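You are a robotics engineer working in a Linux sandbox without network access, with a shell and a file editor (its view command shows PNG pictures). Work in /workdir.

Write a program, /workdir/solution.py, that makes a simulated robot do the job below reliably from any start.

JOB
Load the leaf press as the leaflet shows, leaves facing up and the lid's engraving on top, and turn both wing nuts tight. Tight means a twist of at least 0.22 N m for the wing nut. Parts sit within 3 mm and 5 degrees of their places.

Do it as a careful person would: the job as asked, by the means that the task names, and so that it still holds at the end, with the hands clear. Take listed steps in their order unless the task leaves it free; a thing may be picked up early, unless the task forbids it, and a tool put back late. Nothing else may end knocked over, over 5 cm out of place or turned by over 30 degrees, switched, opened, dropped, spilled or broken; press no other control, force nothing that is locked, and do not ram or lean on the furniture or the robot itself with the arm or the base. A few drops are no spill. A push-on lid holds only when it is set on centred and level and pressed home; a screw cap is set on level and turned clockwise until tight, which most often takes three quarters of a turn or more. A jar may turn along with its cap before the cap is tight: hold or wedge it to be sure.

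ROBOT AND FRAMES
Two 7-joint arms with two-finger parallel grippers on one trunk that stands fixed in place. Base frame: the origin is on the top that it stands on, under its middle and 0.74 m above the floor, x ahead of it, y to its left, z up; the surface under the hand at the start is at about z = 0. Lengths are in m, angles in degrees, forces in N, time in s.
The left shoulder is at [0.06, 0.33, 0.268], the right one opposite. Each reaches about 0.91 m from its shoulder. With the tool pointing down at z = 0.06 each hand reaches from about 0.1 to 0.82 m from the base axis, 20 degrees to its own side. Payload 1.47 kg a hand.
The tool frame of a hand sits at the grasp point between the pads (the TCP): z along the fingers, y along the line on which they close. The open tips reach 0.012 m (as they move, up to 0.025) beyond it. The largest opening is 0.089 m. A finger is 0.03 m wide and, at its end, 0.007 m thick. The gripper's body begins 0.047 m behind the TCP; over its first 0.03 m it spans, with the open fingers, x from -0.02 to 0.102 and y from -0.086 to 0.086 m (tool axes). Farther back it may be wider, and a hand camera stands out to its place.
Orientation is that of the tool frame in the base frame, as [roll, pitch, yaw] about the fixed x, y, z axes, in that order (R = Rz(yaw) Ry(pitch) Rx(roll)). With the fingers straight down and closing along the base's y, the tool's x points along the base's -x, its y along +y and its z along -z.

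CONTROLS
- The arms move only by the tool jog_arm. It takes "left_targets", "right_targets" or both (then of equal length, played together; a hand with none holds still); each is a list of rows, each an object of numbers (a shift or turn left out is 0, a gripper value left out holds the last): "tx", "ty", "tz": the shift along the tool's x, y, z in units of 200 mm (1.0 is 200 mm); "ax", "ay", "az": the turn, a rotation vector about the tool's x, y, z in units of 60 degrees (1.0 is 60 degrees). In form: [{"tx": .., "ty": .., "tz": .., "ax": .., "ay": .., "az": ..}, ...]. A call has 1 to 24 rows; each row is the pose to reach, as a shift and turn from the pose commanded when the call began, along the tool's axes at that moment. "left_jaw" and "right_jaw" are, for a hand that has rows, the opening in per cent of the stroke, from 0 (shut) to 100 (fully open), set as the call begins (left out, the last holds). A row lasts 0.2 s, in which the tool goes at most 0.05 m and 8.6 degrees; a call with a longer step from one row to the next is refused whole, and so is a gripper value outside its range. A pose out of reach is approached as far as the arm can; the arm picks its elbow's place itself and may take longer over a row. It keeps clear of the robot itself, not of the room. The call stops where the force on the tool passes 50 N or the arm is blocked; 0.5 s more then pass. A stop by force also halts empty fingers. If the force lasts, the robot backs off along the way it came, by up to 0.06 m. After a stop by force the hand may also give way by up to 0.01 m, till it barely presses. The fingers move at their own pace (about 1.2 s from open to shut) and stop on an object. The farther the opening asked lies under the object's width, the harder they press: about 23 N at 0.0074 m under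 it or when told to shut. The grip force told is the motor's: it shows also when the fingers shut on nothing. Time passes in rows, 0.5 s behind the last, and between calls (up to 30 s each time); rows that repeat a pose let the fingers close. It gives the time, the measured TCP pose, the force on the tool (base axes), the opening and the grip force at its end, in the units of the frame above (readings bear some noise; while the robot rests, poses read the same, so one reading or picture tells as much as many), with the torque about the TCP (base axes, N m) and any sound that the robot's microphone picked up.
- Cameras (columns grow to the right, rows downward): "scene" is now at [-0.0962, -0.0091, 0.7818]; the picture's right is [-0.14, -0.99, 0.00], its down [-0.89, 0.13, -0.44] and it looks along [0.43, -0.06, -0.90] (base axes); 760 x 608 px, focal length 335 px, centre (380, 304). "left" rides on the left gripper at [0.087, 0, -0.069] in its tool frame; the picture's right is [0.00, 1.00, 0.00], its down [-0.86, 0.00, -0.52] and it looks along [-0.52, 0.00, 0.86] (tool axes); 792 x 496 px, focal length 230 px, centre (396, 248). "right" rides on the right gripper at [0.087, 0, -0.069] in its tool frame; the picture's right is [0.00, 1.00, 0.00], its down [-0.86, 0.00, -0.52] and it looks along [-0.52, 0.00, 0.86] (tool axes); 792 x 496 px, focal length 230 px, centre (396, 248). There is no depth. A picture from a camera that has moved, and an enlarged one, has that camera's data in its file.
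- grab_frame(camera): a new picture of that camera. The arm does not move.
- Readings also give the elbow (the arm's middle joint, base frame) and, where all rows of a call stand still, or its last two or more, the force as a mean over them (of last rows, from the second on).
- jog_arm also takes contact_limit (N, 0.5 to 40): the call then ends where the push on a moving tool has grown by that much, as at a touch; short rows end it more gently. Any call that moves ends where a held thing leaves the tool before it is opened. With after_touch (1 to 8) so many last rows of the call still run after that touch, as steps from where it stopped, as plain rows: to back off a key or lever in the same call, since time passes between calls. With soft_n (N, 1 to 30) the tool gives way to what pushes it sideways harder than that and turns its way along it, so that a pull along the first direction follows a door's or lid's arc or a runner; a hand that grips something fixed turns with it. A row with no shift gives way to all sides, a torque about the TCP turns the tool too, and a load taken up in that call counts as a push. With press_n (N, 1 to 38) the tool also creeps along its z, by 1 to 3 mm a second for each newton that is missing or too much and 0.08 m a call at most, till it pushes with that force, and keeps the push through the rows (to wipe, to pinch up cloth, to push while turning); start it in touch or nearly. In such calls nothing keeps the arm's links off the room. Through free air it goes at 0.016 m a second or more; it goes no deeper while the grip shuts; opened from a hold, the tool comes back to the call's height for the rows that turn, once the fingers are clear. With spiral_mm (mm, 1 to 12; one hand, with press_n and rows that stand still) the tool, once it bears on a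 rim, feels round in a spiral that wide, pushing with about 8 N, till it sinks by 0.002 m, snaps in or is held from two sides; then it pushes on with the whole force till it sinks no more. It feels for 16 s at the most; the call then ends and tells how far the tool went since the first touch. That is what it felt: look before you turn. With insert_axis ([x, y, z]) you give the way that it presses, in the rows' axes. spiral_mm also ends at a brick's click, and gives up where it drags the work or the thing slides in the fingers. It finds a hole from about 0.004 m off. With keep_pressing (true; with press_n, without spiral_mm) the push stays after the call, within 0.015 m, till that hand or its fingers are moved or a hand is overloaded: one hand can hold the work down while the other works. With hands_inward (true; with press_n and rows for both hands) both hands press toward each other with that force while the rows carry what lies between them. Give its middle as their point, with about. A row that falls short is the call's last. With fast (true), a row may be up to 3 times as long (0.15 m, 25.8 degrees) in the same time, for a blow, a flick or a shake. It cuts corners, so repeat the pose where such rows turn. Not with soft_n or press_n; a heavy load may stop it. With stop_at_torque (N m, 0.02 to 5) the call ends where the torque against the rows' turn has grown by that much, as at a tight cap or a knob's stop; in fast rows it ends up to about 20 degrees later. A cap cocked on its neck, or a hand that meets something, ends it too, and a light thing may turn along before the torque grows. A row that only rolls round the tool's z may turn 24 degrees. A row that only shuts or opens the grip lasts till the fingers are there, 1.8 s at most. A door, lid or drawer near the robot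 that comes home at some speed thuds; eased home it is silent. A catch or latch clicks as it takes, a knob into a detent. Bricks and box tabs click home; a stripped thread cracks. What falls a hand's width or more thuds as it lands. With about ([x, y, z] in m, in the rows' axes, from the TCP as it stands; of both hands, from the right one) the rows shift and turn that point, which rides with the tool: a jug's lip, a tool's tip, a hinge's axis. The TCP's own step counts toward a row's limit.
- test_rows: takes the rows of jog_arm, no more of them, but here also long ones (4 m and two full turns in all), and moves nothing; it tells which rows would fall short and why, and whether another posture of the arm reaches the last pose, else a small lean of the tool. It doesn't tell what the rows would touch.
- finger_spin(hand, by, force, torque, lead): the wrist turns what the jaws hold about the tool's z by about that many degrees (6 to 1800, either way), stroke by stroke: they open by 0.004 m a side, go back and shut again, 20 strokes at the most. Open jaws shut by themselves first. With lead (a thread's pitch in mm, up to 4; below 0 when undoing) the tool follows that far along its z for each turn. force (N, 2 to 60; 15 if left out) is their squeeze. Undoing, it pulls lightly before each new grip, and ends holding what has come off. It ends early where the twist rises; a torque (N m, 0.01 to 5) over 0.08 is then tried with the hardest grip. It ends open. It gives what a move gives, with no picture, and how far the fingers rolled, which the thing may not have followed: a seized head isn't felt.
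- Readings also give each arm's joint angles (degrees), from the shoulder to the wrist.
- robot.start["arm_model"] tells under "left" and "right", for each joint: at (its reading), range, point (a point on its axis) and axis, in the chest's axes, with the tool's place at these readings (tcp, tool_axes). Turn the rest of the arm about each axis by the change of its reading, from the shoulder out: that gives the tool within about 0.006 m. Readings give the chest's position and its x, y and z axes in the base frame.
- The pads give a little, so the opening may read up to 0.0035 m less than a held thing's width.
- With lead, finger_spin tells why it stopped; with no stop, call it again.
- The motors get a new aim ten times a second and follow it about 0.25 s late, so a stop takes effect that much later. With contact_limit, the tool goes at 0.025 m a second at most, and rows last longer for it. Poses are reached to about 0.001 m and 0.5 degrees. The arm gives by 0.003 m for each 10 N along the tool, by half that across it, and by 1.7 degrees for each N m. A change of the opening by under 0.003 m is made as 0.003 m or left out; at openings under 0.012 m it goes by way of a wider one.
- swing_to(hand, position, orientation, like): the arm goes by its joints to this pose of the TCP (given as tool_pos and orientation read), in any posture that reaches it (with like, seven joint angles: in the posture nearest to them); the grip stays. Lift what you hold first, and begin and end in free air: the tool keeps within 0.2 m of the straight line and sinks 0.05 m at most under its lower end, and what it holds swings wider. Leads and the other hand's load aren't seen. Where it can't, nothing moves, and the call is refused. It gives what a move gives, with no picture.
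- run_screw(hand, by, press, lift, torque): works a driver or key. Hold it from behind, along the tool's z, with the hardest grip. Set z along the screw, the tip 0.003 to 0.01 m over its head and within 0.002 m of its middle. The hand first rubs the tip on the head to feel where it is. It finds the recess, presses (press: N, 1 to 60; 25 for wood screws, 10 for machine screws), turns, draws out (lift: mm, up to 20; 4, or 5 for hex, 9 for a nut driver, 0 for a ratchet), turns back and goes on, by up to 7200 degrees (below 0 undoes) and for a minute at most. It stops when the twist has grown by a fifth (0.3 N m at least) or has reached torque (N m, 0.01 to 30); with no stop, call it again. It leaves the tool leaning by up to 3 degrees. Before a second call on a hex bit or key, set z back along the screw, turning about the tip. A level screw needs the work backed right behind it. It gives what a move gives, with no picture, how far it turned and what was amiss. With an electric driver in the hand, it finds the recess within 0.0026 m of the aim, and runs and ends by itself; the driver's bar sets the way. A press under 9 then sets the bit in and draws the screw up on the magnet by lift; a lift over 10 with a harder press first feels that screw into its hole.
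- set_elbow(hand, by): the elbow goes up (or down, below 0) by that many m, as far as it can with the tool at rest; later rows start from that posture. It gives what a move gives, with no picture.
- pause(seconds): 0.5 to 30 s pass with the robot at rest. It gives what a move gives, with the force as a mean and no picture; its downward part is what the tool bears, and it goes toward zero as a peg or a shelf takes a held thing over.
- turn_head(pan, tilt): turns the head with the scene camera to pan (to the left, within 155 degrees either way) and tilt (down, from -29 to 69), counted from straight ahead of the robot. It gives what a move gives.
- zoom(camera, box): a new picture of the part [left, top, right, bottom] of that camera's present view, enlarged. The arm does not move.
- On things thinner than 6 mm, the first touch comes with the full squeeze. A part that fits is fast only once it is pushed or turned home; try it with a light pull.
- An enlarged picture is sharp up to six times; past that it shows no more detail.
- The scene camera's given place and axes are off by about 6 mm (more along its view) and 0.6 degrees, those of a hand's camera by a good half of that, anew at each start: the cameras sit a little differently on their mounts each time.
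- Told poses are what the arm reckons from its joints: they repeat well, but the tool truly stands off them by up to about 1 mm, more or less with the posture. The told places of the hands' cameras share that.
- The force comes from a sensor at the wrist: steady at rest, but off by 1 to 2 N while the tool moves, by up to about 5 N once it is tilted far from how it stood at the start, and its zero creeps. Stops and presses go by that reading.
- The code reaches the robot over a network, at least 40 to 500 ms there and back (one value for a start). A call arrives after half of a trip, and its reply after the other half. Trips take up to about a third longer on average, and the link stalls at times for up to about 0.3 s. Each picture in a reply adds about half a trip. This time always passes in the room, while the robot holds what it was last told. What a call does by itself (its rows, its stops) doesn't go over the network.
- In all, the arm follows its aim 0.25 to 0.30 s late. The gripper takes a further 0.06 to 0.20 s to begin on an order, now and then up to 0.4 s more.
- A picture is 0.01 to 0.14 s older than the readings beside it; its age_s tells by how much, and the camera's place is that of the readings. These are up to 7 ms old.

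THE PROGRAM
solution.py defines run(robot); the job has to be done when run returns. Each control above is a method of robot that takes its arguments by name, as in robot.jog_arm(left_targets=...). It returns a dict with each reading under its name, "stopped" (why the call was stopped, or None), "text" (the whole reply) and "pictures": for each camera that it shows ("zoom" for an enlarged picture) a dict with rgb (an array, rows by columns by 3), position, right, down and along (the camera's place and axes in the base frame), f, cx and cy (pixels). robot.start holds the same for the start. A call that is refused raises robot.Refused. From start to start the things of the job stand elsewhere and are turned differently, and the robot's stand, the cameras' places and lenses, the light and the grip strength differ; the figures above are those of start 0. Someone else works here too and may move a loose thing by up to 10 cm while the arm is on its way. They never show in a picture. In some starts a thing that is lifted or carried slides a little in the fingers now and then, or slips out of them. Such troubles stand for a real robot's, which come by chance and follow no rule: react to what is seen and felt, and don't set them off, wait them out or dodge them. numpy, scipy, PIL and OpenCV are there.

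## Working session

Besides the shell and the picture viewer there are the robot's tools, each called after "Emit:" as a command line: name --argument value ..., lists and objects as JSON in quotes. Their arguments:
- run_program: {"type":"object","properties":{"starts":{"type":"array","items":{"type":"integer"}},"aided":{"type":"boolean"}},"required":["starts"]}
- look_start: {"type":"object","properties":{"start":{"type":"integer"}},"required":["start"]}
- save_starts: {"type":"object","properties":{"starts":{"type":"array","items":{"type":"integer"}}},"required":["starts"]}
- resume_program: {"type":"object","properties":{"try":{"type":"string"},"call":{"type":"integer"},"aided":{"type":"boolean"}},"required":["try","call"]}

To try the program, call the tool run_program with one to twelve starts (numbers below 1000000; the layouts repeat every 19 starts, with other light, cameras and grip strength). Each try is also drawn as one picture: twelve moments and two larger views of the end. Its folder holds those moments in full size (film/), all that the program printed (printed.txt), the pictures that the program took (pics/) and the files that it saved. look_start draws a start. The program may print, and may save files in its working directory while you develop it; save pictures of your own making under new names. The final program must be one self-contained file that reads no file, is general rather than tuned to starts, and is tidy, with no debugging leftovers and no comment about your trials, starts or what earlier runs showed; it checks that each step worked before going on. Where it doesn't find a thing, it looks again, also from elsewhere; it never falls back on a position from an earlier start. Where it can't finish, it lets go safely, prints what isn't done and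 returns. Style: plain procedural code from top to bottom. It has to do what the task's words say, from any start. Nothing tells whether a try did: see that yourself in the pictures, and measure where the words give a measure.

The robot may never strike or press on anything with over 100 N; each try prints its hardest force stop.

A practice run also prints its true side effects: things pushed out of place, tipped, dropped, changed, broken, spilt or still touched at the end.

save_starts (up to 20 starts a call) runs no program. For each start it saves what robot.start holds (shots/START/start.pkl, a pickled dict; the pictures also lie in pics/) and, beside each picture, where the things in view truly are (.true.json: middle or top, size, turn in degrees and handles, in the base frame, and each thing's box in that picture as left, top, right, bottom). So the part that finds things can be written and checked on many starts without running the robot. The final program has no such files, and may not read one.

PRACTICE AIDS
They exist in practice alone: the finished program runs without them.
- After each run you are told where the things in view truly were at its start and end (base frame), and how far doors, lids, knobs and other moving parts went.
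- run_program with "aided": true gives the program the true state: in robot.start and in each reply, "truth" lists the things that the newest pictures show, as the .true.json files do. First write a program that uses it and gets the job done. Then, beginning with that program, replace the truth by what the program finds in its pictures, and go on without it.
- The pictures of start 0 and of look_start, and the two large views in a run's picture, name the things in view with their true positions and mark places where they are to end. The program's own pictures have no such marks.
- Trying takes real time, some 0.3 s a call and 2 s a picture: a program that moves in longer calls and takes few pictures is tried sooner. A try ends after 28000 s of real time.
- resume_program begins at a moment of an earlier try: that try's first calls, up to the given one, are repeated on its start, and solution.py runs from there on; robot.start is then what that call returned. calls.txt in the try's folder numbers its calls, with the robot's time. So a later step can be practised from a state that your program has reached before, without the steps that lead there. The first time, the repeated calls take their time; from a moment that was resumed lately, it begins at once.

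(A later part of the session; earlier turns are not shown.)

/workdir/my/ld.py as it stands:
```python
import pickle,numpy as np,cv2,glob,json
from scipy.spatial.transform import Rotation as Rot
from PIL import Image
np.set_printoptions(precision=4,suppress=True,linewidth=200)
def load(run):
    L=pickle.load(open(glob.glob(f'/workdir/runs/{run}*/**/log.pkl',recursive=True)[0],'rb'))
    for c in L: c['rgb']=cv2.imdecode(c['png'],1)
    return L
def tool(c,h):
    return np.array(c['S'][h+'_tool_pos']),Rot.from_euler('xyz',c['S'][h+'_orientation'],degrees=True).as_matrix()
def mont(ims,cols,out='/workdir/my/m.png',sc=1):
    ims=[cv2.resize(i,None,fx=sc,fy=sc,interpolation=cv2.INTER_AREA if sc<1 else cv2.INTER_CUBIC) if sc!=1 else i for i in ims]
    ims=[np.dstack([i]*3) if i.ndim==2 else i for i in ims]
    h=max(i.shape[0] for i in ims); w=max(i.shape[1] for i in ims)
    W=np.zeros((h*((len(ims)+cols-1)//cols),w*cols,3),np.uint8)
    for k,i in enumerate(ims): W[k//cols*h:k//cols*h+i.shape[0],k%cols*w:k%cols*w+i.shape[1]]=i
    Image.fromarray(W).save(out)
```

Emit:
run_program --starts '[0]' --aided true

```text
start 0: the program ran to its end; ended at 51 s after 51 calls; force stops 0; side effects: none; picture: runs/006_start0/film.png
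truly, at the start (base frame, m): press base middle [0.406, -0.109, 0.041], turned 90.0 degrees; felt pad middle [0.421, 0.1, 0.024], turned -89.0 degrees; red leaf blotter middle [0.327, -0.325, 0.024], turned -89.0 degrees; yellow leaf blotter middle [0.225, 0.098, 0.024], turned -89.0 degrees; green leaf blotter middle [0.425, -0.324, 0.024], turned -89.0 degrees; felt pad middle [0.229, -0.326, 0.024], turned -89.0 degrees; press lid middle [0.323, 0.099, 0.027], turned -89.0 degrees; steel washer middle [0.23, -0.088, 0.02], turned -89.0 degrees; steel washer middle [0.231, -0.14, 0.02], turned -89.0 degrees; wing nut middle [0.345, -0.117, 0.016], turned -36.0 degrees; wing nut middle [0.128, -0.04, 0.007], turned 7.0 degrees; leaf press leaflet middle [0.618, -0.121, 0.133], turned -91.0 degrees; teal project board middle [0.325, -0.113, 0.011], turned -89.0 degrees; letter n block middle [0.4, 0.268, 0.021], turned -84.0 degrees; letter y block middle [0.325, 0.268, 0.021], turned -84.0 degrees; letter o block middle [0.4, 0.33, 0.021], turned -95.0 degrees
truly, at the end (base frame, m): press base middle [0.406, -0.109, 0.041], turned 90.0 degrees; felt pad middle [0.421, 0.1, 0.024], turned -89.0 degrees; red leaf blotter middle [0.327, -0.325, 0.024], turned -89.0 degrees; yellow leaf blotter middle [0.225, 0.098, 0.024], turned -89.0 degrees; green leaf blotter middle [0.425, -0.324, 0.024], turned -89.0 degrees; felt pad middle [0.229, -0.326, 0.024], turned -89.0 degrees; press lid middle [0.323, 0.099, 0.027], turned -89.0 degrees; steel washer middle [0.23, -0.088, 0.02], turned -89.0 degrees; steel washer middle [0.231, -0.14, 0.02], turned -89.0 degrees; wing nut middle [0.346, -0.119, 0.016], turned -36.0 degrees; wing nut middle [0.323, 0.07, 0.043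], turned 161.0 degrees; teal project board middle [0.325, -0.113, 0.011], turned -89.0 degrees; letter y block middle [0.325, 0.268, 0.021], turned -84.0 degrees; letter h block middle [0.25, 0.268, 0.021], turned -95.0 degrees; letter n block middle [0.4, 0.268, 0.021], turned -84.0 degrees; green leaf block middle [0.325, 0.33, 0.021], turned -84.0 degrees
, -0.119, 0.016], -36.0, 90, [0.004, 0.027]), ([0.29, -0.1, 0.016], 6.0, 90, [0.004, 0.027])]
move left [ 0.291  -0.1094  0.119 ] -> [0.2909, -0.1096, 0.119] [180.0, -0.2, -83.6] [64.3, 12.8, -2.1, 120.1, 0.8, 46.9, -21.9] [-0.3, -0.1, 0.3] 0.0455 None []
move left [ 0.291  -0.1094  0.069 ] -> [0.2913, -0.1097, 0.0693] [-179.9, 0.3, -84.1] [63.8, 18.4, -1.5, 121.7, 0.4, 40.2, -22.1] [0.0, -0.2, -0.1] 0.0455 None []
move left [ 0.291  -0.1094  0.0362] -> [0.2908, -0.1092, 0.0359] [180.0, -0.2, -84.1] [63.2, 22.4, -1.0, 122.7, 0.8, 34.7, -22.4] [-0.4, 0.1, 0.5] 0.0455 None []
move left [ 0.291  -0.1094  0.0282] -> [0.291, -0.1095, 0.0324] [180.0, -0.2, -84.1] [63.2, 22.9, -0.9, 122.7, 0.8, 34.3, -22.4] [-0.1, 0.2, 0.5] 0.0455 stopped in row 6 (left hand): the force on the tool changed by as much as was asked; the commanded pose now lies on the row's line, as far along as the tool got []
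[0.2911, -0.1097, 0.0333] [0.1, -0.1, 0.4]
jaw 0 0.0348 22.3 [-0.4, -0.2, 0.9] 35.0
[([0.346, -0.119, 0.016], -36.0, 90, [0.004, 0.027]), ([0.29, -0.1, 0.016], 6.0, 90, [0.004, 0.027])]
move left [ 0.291  -0.1094  0.13  ] -> [0.291, -0.1092, 0.1308] [179.9, 0.1, -84.1] [62.4, 11.8, -0.1, 119.2, 0.1, 49.1, -22.0] [0.0, 0.3, -0.1] 0.0348 None []
[([0.346, -0.119, 0.016], -36.0, 90, [0.004, 0.027]), ([0.29, -0.1, 0.113], 6.0, 90, [0.101, 0.125])] 0.0348
every row is in reach
every row is in reach
every row is in reach
REFUSED left [0.32, 0.06, 0.2] [0, 10, 0, 150, 80, 80, 165] it found no way there; nothing moved
[([0.346, -0.119, 0.016], -36.0, 90, [0.004, 0.027]), ([0.29, -0.1, 0.113], 6.0, 90, [0.101, 0.124])]
move left [0.323 0.06  0.08 ] -> [0.3225, 0.0595, 0.0803] [179.7, -70.0, 90.5] [82.5, 48.7, -23.9, 93.0, -15.2, 103.3, 151.0] [0.9, 0.0, -0.1] 0.0348 None []
move left [0.323 0.06  0.05 ] -> [0.3228, 0.0606, 0.0594] [179.8, -70.0, 90.2] [82.0, 51.0, -23.3, 92.7, -14.6, 101.4, 151.6] [1.0, 0.0, 0.5] 0.0348 stopped in row 23 (left hand): the force on the tool changed by as much as was asked; the commanded pose now lies on the row's line, as far along as the tool got []
[([0.346, -0.119, 0.016], -36.0, 90, [0.004, 0.027]), ([0.323, 0.074, 0.044], 164.0, 20, [0.031, 0.057])]
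jaw 0.05 0.0497 0.0 [1.1, -0.2, -0.1] 49.4
move left [0.323 0.07  0.12 ] -> [0.3234, 0.0701, 0.1199] [179.9, -69.9, 90.2] [83.5, 42.5, -25.2, 96.6, -17.5, 105.3, 149.8] [1.0, 0.1, 0.3] 0.0497 None []
[([0.346, -0.119, 0.016], -36.0, 90, [0.004, 0.027]), ([0.323, 0.07, 0.043], 161.0, 0, [0.033, 0.052])]
```

```bash
cd /workdir; cat runs/006_start0/printed.txt | cut -c1-260; cd my; python3 -c "
from ld import *
L=load('006')
mont([c['rgb'] for c in L if ':z:' in c['tag']],3,sc=.75)
print([c['tag'] for c in L if ':z:' in c['tag']])
"
```

```text
[([0.345, -0.117, 0.016], -36.0, 90, [0.009, 0.023]), ([0.128, -0.04, 0.007], 7.0, 90, [0.0, 0.014])]
swing right [0.3, -0.5, 0.3] [-35, -30, 0, 130, 0, 80, -120] -> [0.3003, -0.4996, 0.2999] [-179.9, -0.2, 90.1] [-28.5, -36.7, -5.1, 137.2, -3.0, 79.5, -122.2] None 2.6
swing left [0.2, -0.04, 0.2] [70, -10, 0, 130, 0, 60, -15] -> [0.1999, -0.04, 0.2001] [-179.8, 0.0, -83.2] [72.0, -12.3, -2.5, 134.8, -0.9, 57.5, -13.1] None 5.9
move left [ 0.1292 -0.0494  0.11  ] -> [0.1293, -0.0496, 0.1103] [179.7, 0.1, -82.9] [75.4, -4.9, 4.1, 143.9, 0.9, 41.2, -4.1] [0.5, 0.4, 0.5] 0.046 None []
move left [ 0.1292 -0.0494  0.06  ] -> [0.1294, -0.0497, 0.0599] [-179.9, 0.0, -83.0] [74.9, 2.5, 4.8, 146.0, -0.7, 31.5, -2.7] [0.3, -0.1, 0.6] 0.046 None []
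move left [ 0.1292 -0.0494  0.0272] -> [0.1288, -0.05, 0.0271] [-179.8, 0.0, -83.0] [74.7, 8.2, 4.9, 146.5, -2.0, 25.3, -1.7] [0.1, -0.3, 0.5] 0.046 None []
move left [ 0.1292 -0.0494  0.0192] -> [0.1285, -0.0494, 0.0234] [-179.9, 0.0, -83.0] [74.6, 8.8, 4.9, 146.7, -2.1, 24.5, -1.6] [0.2, 0.5, 0.8] 0.046 stopped in row 6 (left hand): the force on the tool changed by as much as was asked; the commanded pose now li
[0.1289, -0.0494, 0.0245] [0.1, 0.2, 0.6]
jaw 0 0.0356 23.3 [0.0, 0.5, 0.1] 13.3
[([0.345, -0.117, 0.016], -36.0, 90, [0.009, 0.023]), ([0.127, -0.04, 0.007], 6.0, 90, [0.0, 0.014])]
move left [ 0.1292 -0.0494  0.13  ] -> [0.1293, -0.049, 0.1305] [179.9, 0.0, -83.1] [73.1, -7.7, 6.4, 142.9, 1.4, 44.8, -4.5] [0.4, -0.1, 0.8] 0.0356 None []
[([0.345, -0.117, 0.016], -36.0, 90, [0.009, 0.023]), ([0.128, -0.039, 0.113], 6.0, 90, [0.106, 0.119])] 0.0356
move left [ 0.29 -0.11  0.1 ] -> [0.2894, -0.109, 0.1001] [179.9, 0.0, -82.6] [62.5, 14.7, -0.1, 121.0, 0.1, 44.3, -20.3] [0.0, 0.1, 0.4] 0.0356 None []
move left [ 0.29 -0.11  0.04] -> [0.2911, -0.1105, 0.0403] [180.0, -0.2, -83.1] [64.9, 21.9, -2.7, 122.5, 1.8, 35.4, -22.1] [0.3, 0.0, -0.3] 0.0356 None []
move left [ 0.29 -0.11  0.03] -> [0.2897, -0.1102, 0.0336] [180.0, -0.2, -83.1] [64.9, 22.7, -2.5, 122.7, 1.8, 34.4, -22.0] [0.1, -0.4, 0.8] 0.0356 stopped in row 9 (left hand): the force on the tool changed by as much as was asked; the commanded pose now lies
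jaw 0.046 0.0455 0.0 [0.0, -0.2, 0.7] 22.8
move left [ 0.29 -0.11  0.1 ] -> [0.2891, -0.1098, 0.1001] [-179.9, 0.3, -83.1] [64.8, 14.9, -2.3, 120.7, 0.5, 44.6, -20.9] [0.2, 0.2, 0.4] 0.0455 None []
[([0.346, -0.119, 0.016], -36.0, 90, [0.004, 0.027]), ([0.29, -0.1, 0.016], 6.0, 90, [0.004, 0.027])]
move left [ 0.291  -0.1094  0.119 ] -> [0.2909, -0.1096, 0.119] [180.0, -0.2, -83.6] [64.3, 12.8, -2.1, 120.1, 0.8, 46.9, -21.9] [-0.3, -0.1, 0.3] 0.0455 None []
move left [ 0.291  -0.1094  0.069 ] -> [0.2913, -0.1097, 0.0693] [-179.9, 0.3, -84.1] [63.8, 18.4, -1.5, 121.7, 0.4, 40.2, -22.1] [0.0, -0.2, -0.1] 0.0455 None []
move left [ 0.291  -0.1094  0.0362] -> [0.2908, -0.1092, 0.0359] [180.0, -0.2, -84.1] [63.2, 22.4, -1.0, 122.7, 0.8, 34.7, -22.4] [-0.4, 0.1, 0.5] 0.0455 None []
move left [ 0.291  -0.1094  0.0282] -> [0.291, -0.1095, 0.0324] [180.0, -0.2, -84.1] [63.2, 22.9, -0.9, 122.7, 0.8, 34.3, -22.4] [-0.1, 0.2, 0.5] 0.0455 stopped in row 6 (left hand): the force on the tool changed by as much as was asked; the commanded pose now
[0.2911, -0.1097, 0.0333] [0.1, -0.1, 0.4]
jaw 0 0.0348 22.3 [-0.4, -0.2, 0.9] 35.0
[([0.346, -0.119, 0.016], -36.0, 90, [0.004, 0.027]), ([0.29, -0.1, 0.016], 6.0, 90, [0.004, 0.027])]
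move left [ 0.291  -0.1094  0.13  ] -> [0.291, -0.1092, 0.1308] [179.9, 0.1, -84.1] [62.4, 11.8, -0.1, 119.2, 0.1, 49.1, -22.0] [0.0, 0.3, -0.1] 0.0348 None []
[([0.346, -0.119, 0.016], -36.0, 90, [0.004, 0.027]), ([0.29, -0.1, 0.113], 6.0, 90, [0.101, 0.125])] 0.0348
every row is in reach
every row is in reach
every row is in reach
REFUSED left [0.32, 0.06, 0.2] [0, 10, 0, 150, 80, 80, 165] it found no way there; nothing moved
[([0.346, -0.119, 0.016], -36.0, 90, [0.004, 0.027]), ([0.29, -0.1, 0.113], 6.0, 90, [0.101, 0.124])]
move left [0.323 0.06  0.08 ] -> [0.3225, 0.0595, 0.0803] [179.7, -70.0, 90.5] [82.5, 48.7, -23.9, 93.0, -15.2, 103.3, 151.0] [0.9, 0.0, -0.1] 0.0348 None []
move left [0.323 0.06  0.05 ] -> [0.3228, 0.0606, 0.0594] [179.8, -70.0, 90.2] [82.0, 51.0, -23.3, 92.7, -14.6, 101.4, 151.6] [1.0, 0.0, 0.5] 0.0348 stopped in row 23 (left hand): the force on the tool changed by as much as was asked; the commanded pose now li
[([0.346, -0.119, 0.016], -36.0, 90, [0.004, 0.027]), ([0.323, 0.074, 0.044], 164.0, 20, [0.031, 0.057])]
jaw 0.05 0.0497 0.0 [1.1, -0.2, -0.1] 49.4
move left [0.323 0.07  0.12 ] -> [0.3234, 0.0701, 0.1199] [179.9, -69.9, 90.2] [83.5, 42.5, -25.2, 96.6, -17.5, 105.3, 149.8] [1.0, 0.1, 0.3] 0.0497 None []
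[([0.346, -0.119, 0.016], -36.0, 90, [0.004, 0.027]), ([0.323, 0.07, 0.043], 161.0, 0, [0.033, 0.052])]
['left:z:pre', 'left:z:grip', 'left:z:lift', 'left:z:pre', 'left:z:grip', 'left:z:lift', 'left:z:horiz', 'left:z:set', 'scene:z:', 'left:z:rel']
```

View /workdir/my/m.png

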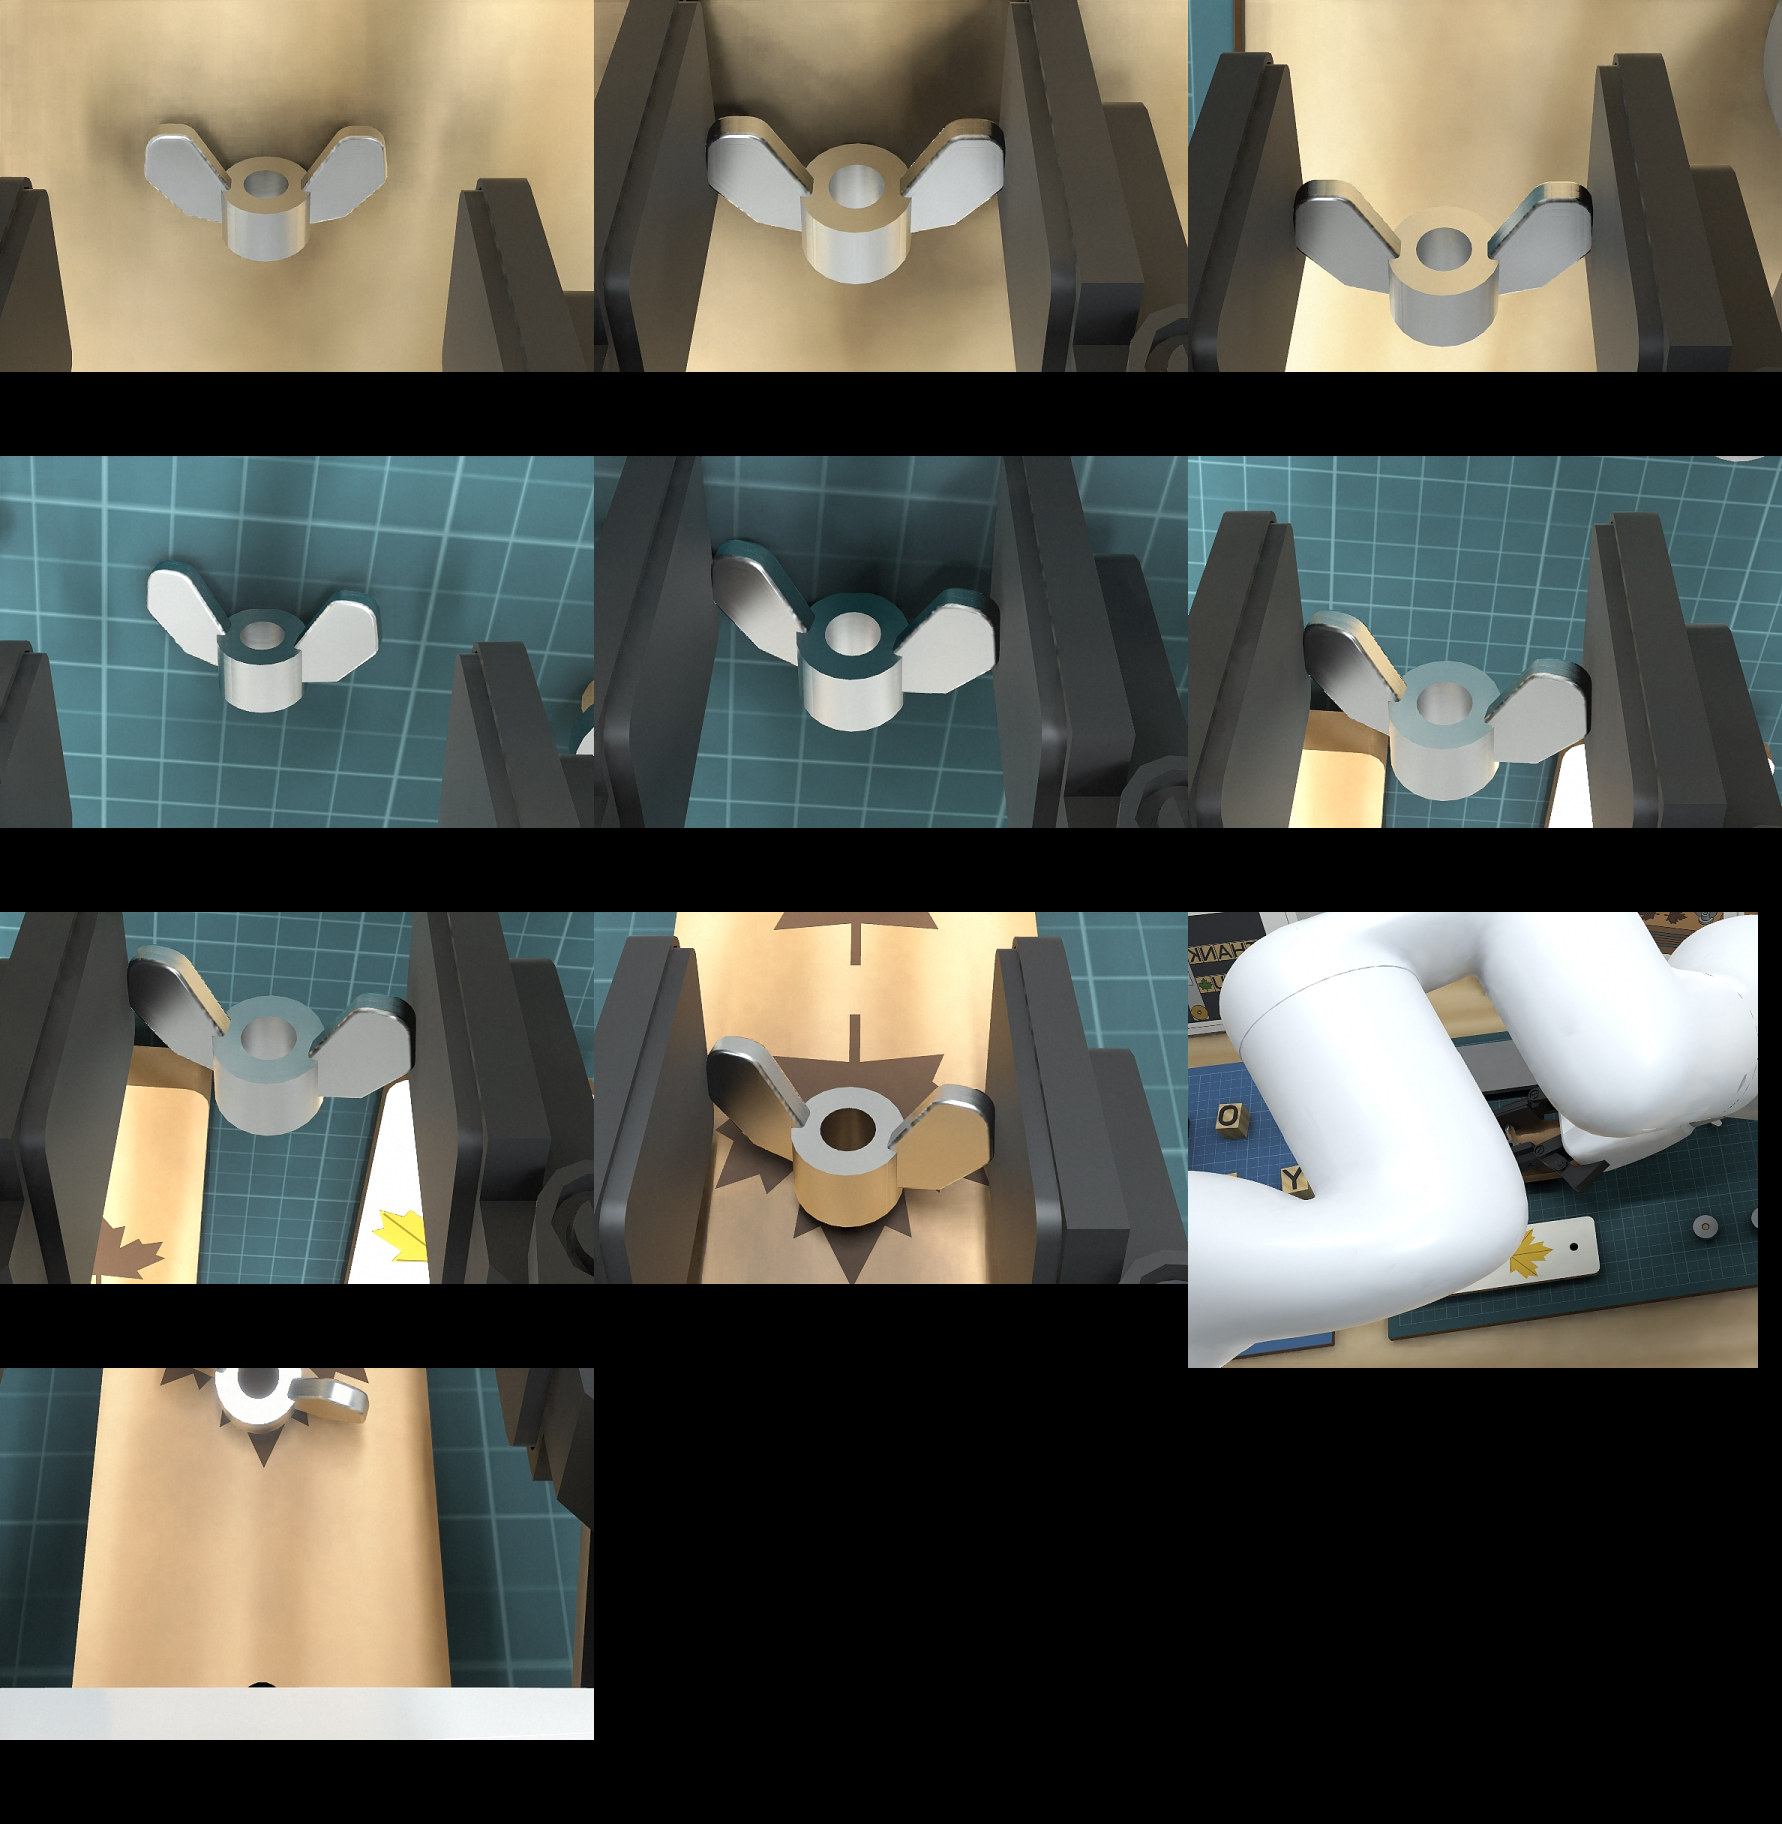

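```bash
cd /workdir; ls; ls my runs; cat my/lib0.py; cat my/ld.py; cat my/ba.py
```

```text
my
pics
runs
shots
solution.py
start0
my:
ba.py
ba2.py
geo.py
kin.py
ld.py
leaflet.png
lib0.py
m.png
mont.py
mount.py
scenes0.png
scenes1.png
scenes2.png
scenes3.png
tab.py

runs:
002_start0
003_start0
004_start0
005_start0
006_start0
import numpy as np, cv2, pickle, time
from scipy.spatial.transform import Rotation as Rot
from PIL import Image
S={}
def note(r):
    for k,v in r.items():
        if k not in('pictures',): S[k]=v
    return r
def pose(h):
    return np.array(S[h+'_tool_pos']), Rot.from_euler('xyz',S[h+'_orientation'],degrees=True).as_matrix()
def down(yaw,tilt=0):
    return (Rot.from_euler('z',yaw,degrees=True)*Rot.from_euler('y',180+tilt,degrees=True)).as_matrix()
def rows_to(h,p,R,step=0.045,astep=8):
    p0,R0=pose(h)
    d=R0.T@(np.array(p)-p0); w=Rot.from_matrix(R0.T@R).as_rotvec(degrees=True)
    n=max(1,int(np.ceil(max(np.linalg.norm(d)/step,np.linalg.norm(w)/astep))))
    return [dict(zip(('tx','ty','tz','ax','ay','az'),map(float,np.r_[d*i/n/0.2,w*i/n/60]))) for i in range(1,n+1)]
def move(robot,h,p,R,jaw=None,step=0.045,**kw):
    while True:
        rows=rows_to(h,p,R,step)
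        a={h+'_targets':rows[:24]}
        if jaw is not None: a[h+'_jaw']=jaw
        r=note(robot.jog_arm(**a,**kw))
        if len(rows)<=24 or r['stopped']: break
    print('move',h,np.round(p,4),'->',S[h+'_tool_pos'],S[h+'_orientation'],S[h+'_joint angles'],S[h+'_ft_force'],S[h+'_opening'],r['stopped'],list(r['pictures']))
    return r
def proj(c,P):
    d=np.array(P)-c['position']
    return np.array([c['cx']+c['f']*(d@c['right'])/(d@c['along']),c['cy']+c['f']*(d@c['down'])/(d@c['along'])])
def zoom_at(robot,cam,c,P,w):
    u,v=proj(c,P); H,W=c['rgb'].shape[:2]; h=w*H/W
    u=np.clip(u,w/2,W-w/2); v=np.clip(v,h/2,H-h/2)
    r=robot.zoom(camera=cam,box=[float(u-w/2),float(v-h/2),float(u+w/2),float(v+h/2)])
    return r
def thing(name,k=0):
    return [t for t in S['truth'] if t['name']==name][k]
LOG=[]
def keep(tag,r):
    c=dict(list(r['pictures'].values())[0]); c['tag']=tag
    c['S']={k:v for k,v in S.items() if k!='text'}
    c['png']=cv2.imencode('.png',c['rgb'])[1]; d=dict(c); del d['rgb']
    LOG.append(d); return c
def grab(robot,h,tag=''):
    r=robot.grab_frame(camera=h)
    if 'truth' in r: S['truth']=r['truth']
    return keep(h+':'+tag,r)
def zm(robot,h,c,P,w,tag=''):
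    return keep(h+':z:'+tag,zoom_at(robot,h,c,P,w))
def dump(): pickle.dump(LOG,open('log.pkl','wb'))
def over(robot,h,P,dist,yaw,tilt=0):
    R=down(yaw,tilt); return move(robot,h,np.array(P)+[0,0,dist]-R@[0.087,0,-0.069],R)
def row(d,w=(0,0,0)): return dict(zip(('tx','ty','tz','ax','ay','az'),map(float,np.r_[np.array(d)/0.2,np.array(w)/60])))
def swing(robot,h,p,R,like):
    try:
        r=note(robot.swing_to(hand=h,position=list(map(float,p)),orientation=list(map(float,Rot.from_matrix(R).as_euler('xyz',degrees=True))),like=like))
        print('swing',h,p,like,'->',S[h+'_tool_pos'],S[h+'_orientation'],S[h+'_joint angles'],r['stopped'],S['time']); return True
    except robot.Refused as e: print('REFUSED',h,p,like,e)
def jaw(robot,h,w):
    r=note(robot.jog_arm(**{h+'_targets':[row([0,0,0])],h+'_jaw':float(np.clip(w/0.089*100,0,100))})); print('jaw',w,S[h+'_opening'],S[h+'_gripper_force'],S[h+'_ft_force'],S['time']); return r
def nuts(): return [(t['centre'],t['yaw'],t['tilt'],t['foot_top_z']) for t in S['truth'] if t['name']=='wing nut']
def reach(w): return np.interp(w,[0,.0133,.0221,.0359,.0528,.0707,.0889],[.0243,.0252,.0253,.0245,.0223,.0185,.0125])
import pickle,numpy as np,cv2,glob,json
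from scipy.spatial.transform import Rotation as Rot
from PIL import Image
np.set_printoptions(precision=4,suppress=True,linewidth=200)
def load(run):
    L=pickle.load(open(glob.glob(f'/workdir/runs/{run}*/**/log.pkl',recursive=True)[0],'rb'))
    for c in L: c['rgb']=cv2.imdecode(c['png'],1)
    return L
def tool(c,h):
    return np.array(c['S'][h+'_tool_pos']),Rot.from_euler('xyz',c['S'][h+'_orientation'],degrees=True).as_matrix()
def mont(ims,cols,out='/workdir/my/m.png',sc=1):
    ims=[cv2.resize(i,None,fx=sc,fy=sc,interpolation=cv2.INTER_AREA if sc<1 else cv2.INTER_CUBIC) if sc!=1 else i for i in ims]
    ims=[np.dstack([i]*3) if i.ndim==2 else i for i in ims]
    h=max(i.shape[0] for i in ims); w=max(i.shape[1] for i in ims)
    W=np.zeros((h*((len(ims)+cols-1)//cols),w*cols,3),np.uint8)
    for k,i in enumerate(ims): W[k//cols*h:k//cols*h+i.shape[0],k%cols*w:k%cols*w+i.shape[1]]=i
    Image.fromarray(W).save(out)
from ld import *
from scipy.optimize import least_squares
from scipy.ndimage import map_coordinates,gaussian_filter1d
L=load('003')
MOUNT=np.array([0.0868,0,-0.0695])
def camR(c): return np.stack([c['right'],c['down'],c['along']],1)
def proj(c,P,pos,R):
    d=(P-pos)@R
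    return np.stack([c['cx']+c['f']*d[:,0]/d[:,2],c['cy']+c['f']*d[:,1]/d[:,2]],1)
def outline(l=.18,w=.054):
    P=[];N=[]
    for s in(1,-1):
        for x in np.linspace(-.08,.08,33): P.append([x,s*w/2,0]);N.append([0,s,0])
        for y in np.linspace(-.018,.018,10): P.append([s*l/2,y,0]);N.append([s,0,0])
    return np.array(P),np.array(N,float)
def edges(img,u,n,reach):
    t=np.arange(-reach,reach+.01,.25)
    X=u[:,None]+t[None,:,None]*n[:,None]
    v=map_coordinates(img,[X[...,1]-.5,X[...,0]-.5],order=1,cval=np.nan)
    g=-gaussian_filter1d(v,3,axis=1,order=1)*4
    ok=np.isfinite(g).all(1); g=np.nan_to_num(g)
    k=np.clip(g.argmax(1),1,len(t)-2); i=np.arange(len(u))
    a,b,c=g[i,k-1],g[i,k],g[i,k+1]
    off=t[k]+.25*np.clip(.5*(a-c)/np.minimum(a-2*b+c,-1e-6),-1,1)
    return u+off[:,None]*n,ok&(b>8)&(k>1)&(k<len(t)-2)
T=[t for t in L[0]['S']['truth'] if 'blotter' in t['name'] or 'lid' in t['name']]
T=[dict(centre=c,z=z) for c,z in(([.327,-.325],.026),([.225,.098],.026),([.425,-.324],.026),([.323,.099],.033))]
for h in('right','left'):
  for mode in('cam','tool'):
    C=[c for c in L if c['tag']==h+':cal']
    base=[]
    for c in C:
        R=camR(c); p,Rt=tool(c,h)
        base.append((c['position'] if mode=='cam' else p+Rt@MOUNT,R))
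    P0,N0=outline()
    x=np.r_[np.zeros(6),np.ravel([[*t['centre'],np.radians(-89)] for t in T]),0,0]
    def cam(x,i,e=None):
        p,R=base[i]; p=p+R@x[:3]; R=R@Rot.from_rotvec(x[3:6]).as_matrix()
        if e is not None: p=p+e[:3]; R=Rot.from_rotvec(e[3:]).as_matrix()@R
        return p,R
    def pts(x):
        PP=[];NN=[]
        for k,t in enumerate(T):
            a=x[6+3*k:9+3*k]; R=Rot.from_euler('z',a[2]).as_matrix()
            PP.append((P0+N0*np.where(N0[:,:1]!=0,x[-2],x[-1]))@R.T+[a[0],a[1],t['z']]); NN.append(N0@R.T)
        return np.vstack(PP),np.vstack(NN)
    for reach in(7,5,3,2.5):
        P,N=pts(x); M=[]
        for i,c in enumerate(C):
            p,R=cam(x,i); u=proj(c,P,p,R); tt=proj(c,P+1e-4*np.cross(N,[0,0,1]),p,R)-u; n=np.stack([tt[:,1],-tt[:,0]],1); n/=np.linalg.norm(n,axis=1)[:,None]
            n*=np.sign(((proj(c,P+1e-4*N,p,R)-u)*n).sum(1))[:,None]
            m,ok=edges(c['rgb'][...,0].astype(float),u,n,reach); M.append((m,n,ok&(u[:,1]<290)))
        def res1(x,i,P,e=None):
            m,n,ok=M[i]; return ((proj(C[i],P,*cam(x,i,e))-m)*n).sum(1)[ok]
        def res(x):
            P,_=pts(x); return np.concatenate([res1(x,i,P) for i in range(len(C))])
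        x=least_squares(res,x,loss='cauchy',f_scale=.5,x_scale=1e-3).x
    r=res(x); print(h,mode,'mad',np.median(abs(r)),x[:3]*1e3,np.degrees(x[3:6]),x[-2:]*1e3); print(x[6:-2].reshape(-1,3))
    P,_=pts(x)
    for i in range(len(C)):
        e=least_squares(lambda e:res1(x,i,P,np.r_[e,0,0,0]),np.zeros(3),loss='cauchy',f_scale=.3,x_scale=1e-3); print('   ',i,e.x*1e3,np.median(abs(e.fun)).round(3),len(e.fun))
```

```bash
cd /workdir; cat my/geo.py; cat my/kin.py; cat my/tab.py; cat my/mont.py; sed -n '/^def run/,$p' solution.py
```

```text
from ld import *
L=load('003')
def cal(c):
    R=np.stack([c['right'],c['down'],c['along']],1)
    return c['position']+R@np.array([-2.79,-.38,8.93])*1e-3, R@Rot.from_rotvec(np.radians([.057,.088,.41])).as_matrix()
def rect(c,O,U,V,w,h,res,grid):
    p,R=cal(c); a,b=np.meshgrid(np.arange(-w,w,res),np.arange(-h,h,res))
    P=np.array(O)+a[...,None]*np.array(U)+b[...,None]*np.array(V); d=(P-p)@R
    im=cv2.remap(c['rgb'],(c['cx']-.5+c['f']*d[...,0]/d[...,2]).astype('f'),(c['cy']-.5+c['f']*d[...,1]/d[...,2]).astype('f'),cv2.INTER_CUBIC)
    o=im.copy()
    for k in range(-100,101):
        x=int(round((k*grid+w)/res)); y=int(round((k*grid+h)/res)); col=(255,0,0) if k%5==0 else (255,255,0)
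        cv2.line(o,(x,0),(x,9999),col,1); cv2.line(o,(0,y),(9999,y),col,1)
    return cv2.addWeighted(im,.75,o,.25,0)
a=np.radians(-36); U=[np.cos(a),np.sin(a),0]; V=[np.sin(a),-np.cos(a),0]
i1=rect(L[14],[.345,-.117,.0175],U,V,.022,.014,.00005,.001)
i2=rect(L[18],[.2305,-.140,.022],[0,1,0],[1,0,0],.022,.014,.00005,.001)
i3=rect(L[16],[.327,-.3255+.066,.026],[0,1,0],[1,0,0],.022,.014,.00005,.001)
i4=rect(L[16],[.327,-.3255-.066,.026],[0,1,0],[1,0,0],.022,.014,.00005,.001)
i5=rect(L[24],[.406,-.176,.05],[0,0,1],[0,1,0],.044,.028,.0001,.002)
i6=rect(L[20],[.406,-.175,.073],[0,1,0],[1,0,0],.022,.014,.00005,.001)
mont([i1,i2,i3,i4,i5,i6],2)
import pickle,numpy as np
from scipy.spatial.transform import Rotation as Rot
np.set_printoptions(precision=3,suppress=True,linewidth=200)
AM=pickle.load(open('/workdir/shots/0/start.pkl','rb'))['arm_model']
def down(yaw,tilt=0):
    return (Rot.from_euler('z',yaw,degrees=True)*Rot.from_euler('y',180+tilt,degrees=True)).as_matrix()
def fk(h,q):
    m=AM[h]; R=np.eye(3); t=np.array([0,0,.268]); P=[];A=[]
    for a,p,q0,qi in zip(m['axis'],m['point'],m['at'],q):
        a=np.array(a)/np.linalg.norm(a); p=np.array(p); P.append(R@p+t); A.append(R@a)
        Q=Rot.from_rotvec(a*np.radians(qi-q0)).as_matrix(); t=t+R@(p-Q@p); R=R@Q
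    return R@m['tcp']+t, R@np.array(m['tool_axes']).T, np.array(P),np.array(A)
def ik(h,p,R,q):
    q=np.array(q,float); lo,hi=np.array(AM[h]['range']).T
    for i in range(150):
        pp,RR,P,A=fk(h,q); e=np.r_[p-pp,.2*Rot.from_matrix(R@RR.T).as_rotvec()]
        if np.linalg.norm(e)<2e-4: return q
        J=np.vstack([np.cross(A,pp-P).T,.2*A.T]); free=np.ones(7)
        for k in range(3):
            Jf=J*free; dq=np.degrees(Jf.T@np.linalg.solve(Jf@Jf.T+1e-4*np.eye(6),e)); dq*=min(1,12/abs(dq).max())
            b=(q+dq>hi-3)|(q+dq<lo+3)
            if not b.any(): break
            free[b]=0
        q=np.clip(q+dq,lo+3,hi-3)
if __name__=='__main__':
    print(fk('right',[41.3,-3.7,2.6,159.7,0.4,24.1,-46.6])[:2])
    for r in(.24,.22,.2,.18,.16,.14,.12):
        p=np.array([.06+r,-.33,.045])
        for nm,s in(('norm',[0,-10,0,160,0,30,-90]),('flip',[0,-10,0,165,170,-20,90]),('sideA',[70,-90,-85,160,-85,90,-120]),('sideB',[-70,-90,85,160,85,90,-60]),('midA',[40,-45,-50,170,-50,50,-100])):
            q=ik('right',p,down(-90),s)
            if q is not None: print(r,nm,q.round(),'elbow',fk('right',q)[2][3],'wrist',fk('right',q)[2][5])
    for yaw in (0,45,90,135,180,-135,-90,-45):
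      for s in ([0,0,0,130,0,-40,0],[0,10,0,120,80,90,0],[0,10,0,120,-80,90,0],[0,10,0,120,170,130,0],[0,10,0,120,80,90,120],[0,10,0,120,-80,90,-120],[0,10,0,120,80,90,-120],[0,10,0,120,-80,90,120]):
        q=ik('right',np.array([.32,-.1,.09]),down(yaw,-80),s)
        if q is not None: print('horiz',yaw,q.round(),'elbow',fk('right',q)[2][3],'wrist',fk('right',q)[2][5])
    print(down(0,-80))
import json,glob,pickle,sys
for s in map(int,sys.argv[1:]):
    seen={}
    for c in ['scene','left','right']:
        for t in json.load(open(f'shots/{s}/pics/000_{c}.true.json'))['things']:
            seen[(t['name'],tuple(t['centre']))]=t
    st=pickle.load(open(f'shots/{s}/start.pkl','rb'))
    print('==',s,st['left_tool_pos'],st['right_tool_pos'],st['head pan, tilt'],st['pictures']['scene']['position'], st['chest position'])
    for t in seen.values():
        if t['name'].startswith('letter'): continue
        print('  %-20s'%t['name'],t['centre'],t['yaw'],t['tilt'],t['foot_top_z'], t['size'] if s<3 else '')
import sys
from PIL import Image, ImageDraw
out=sys.argv[1]; cols=int(sys.argv[2]); sc=float(sys.argv[3]); fs=sys.argv[4:]
ims=[Image.open(f).convert('RGB') for f in fs]
w=int(max(i.width for i in ims)*sc); h=int(max(i.height for i in ims)*sc)
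W=Image.new('RGB',(w*cols,h*((len(ims)+cols-1)//cols)))
for k,(im,f) in enumerate(zip(ims,fs)):
    im=im.resize((int(im.width*sc),int(im.height*sc)),Image.LANCZOS)
    ImageDraw.Draw(im).text((3,3),'/'.join(f.split('/')[-3:]).replace('pics/',''),fill=(255,0,255))
    W.paste(im,((k%cols)*w,(k//cols)*h))
W.save(out)
def run(robot):
    note(robot.start); t0=time.time(); h='left'
    N=nuts(); print(N)
    swing(robot,'right',[.3,-.5,.3],down(-90),[-35,-30,0,130,0,80,-120])
    swing(robot,h,[.2,-.04,.2],down(97),[70,-10,0,130,0,60,-15])
    pinch(robot,h,N[1],0)
    move(robot,h,[.29,-.11,.1],down(97)); move(robot,h,[.29,-.11,.04],down(97)); move(robot,h,[.29,-.11,.03],down(97),step=.001,contact_limit=2)
    jaw(robot,h,.046); move(robot,h,[.29,-.11,.1],down(97)); note(robot.pause(seconds=3)); grab(robot,h,'put'); print(nuts())
    n=min(nuts(),key=lambda n:abs(n[0][0]-.29))
    pinch(robot,h,n,0.009)
    for yaw in (90,70,110):
        R=down(yaw+180,70)
        print(robot.test_rows(left_targets=rows_to(h,[.32,.1,.14],R,5,360))['text'])
    R=down(270,70)
    swing(robot,h,[.32,.06,.2],R,[0,10,0,150,80,80,165])
    cc=grab(robot,h,'horiz'); zm(robot,h,cc,pose(h)[0]+R@[-.008,0,.018],132,'horiz'); print(nuts())
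    move(robot,h,[.323,.06,.08],R); move(robot,h,[.323,.06,.05],R,step=.001,contact_limit=2)
    cc=grab(robot,h,'set'); zm(robot,h,cc,pose(h)[0]+R@[-.008,0,.018],132,'set'); print(nuts())
    cs=grab(robot,'scene'); zm(robot,'scene',cs,[.323,.1,.06],200)
    jaw(robot,h,.05); move(robot,h,[.323,.07,.12],R)
    cc=grab(robot,h,'rel'); zm(robot,h,cc,[.323,.045,.04],132,'rel'); print(nuts())
    dump()
```

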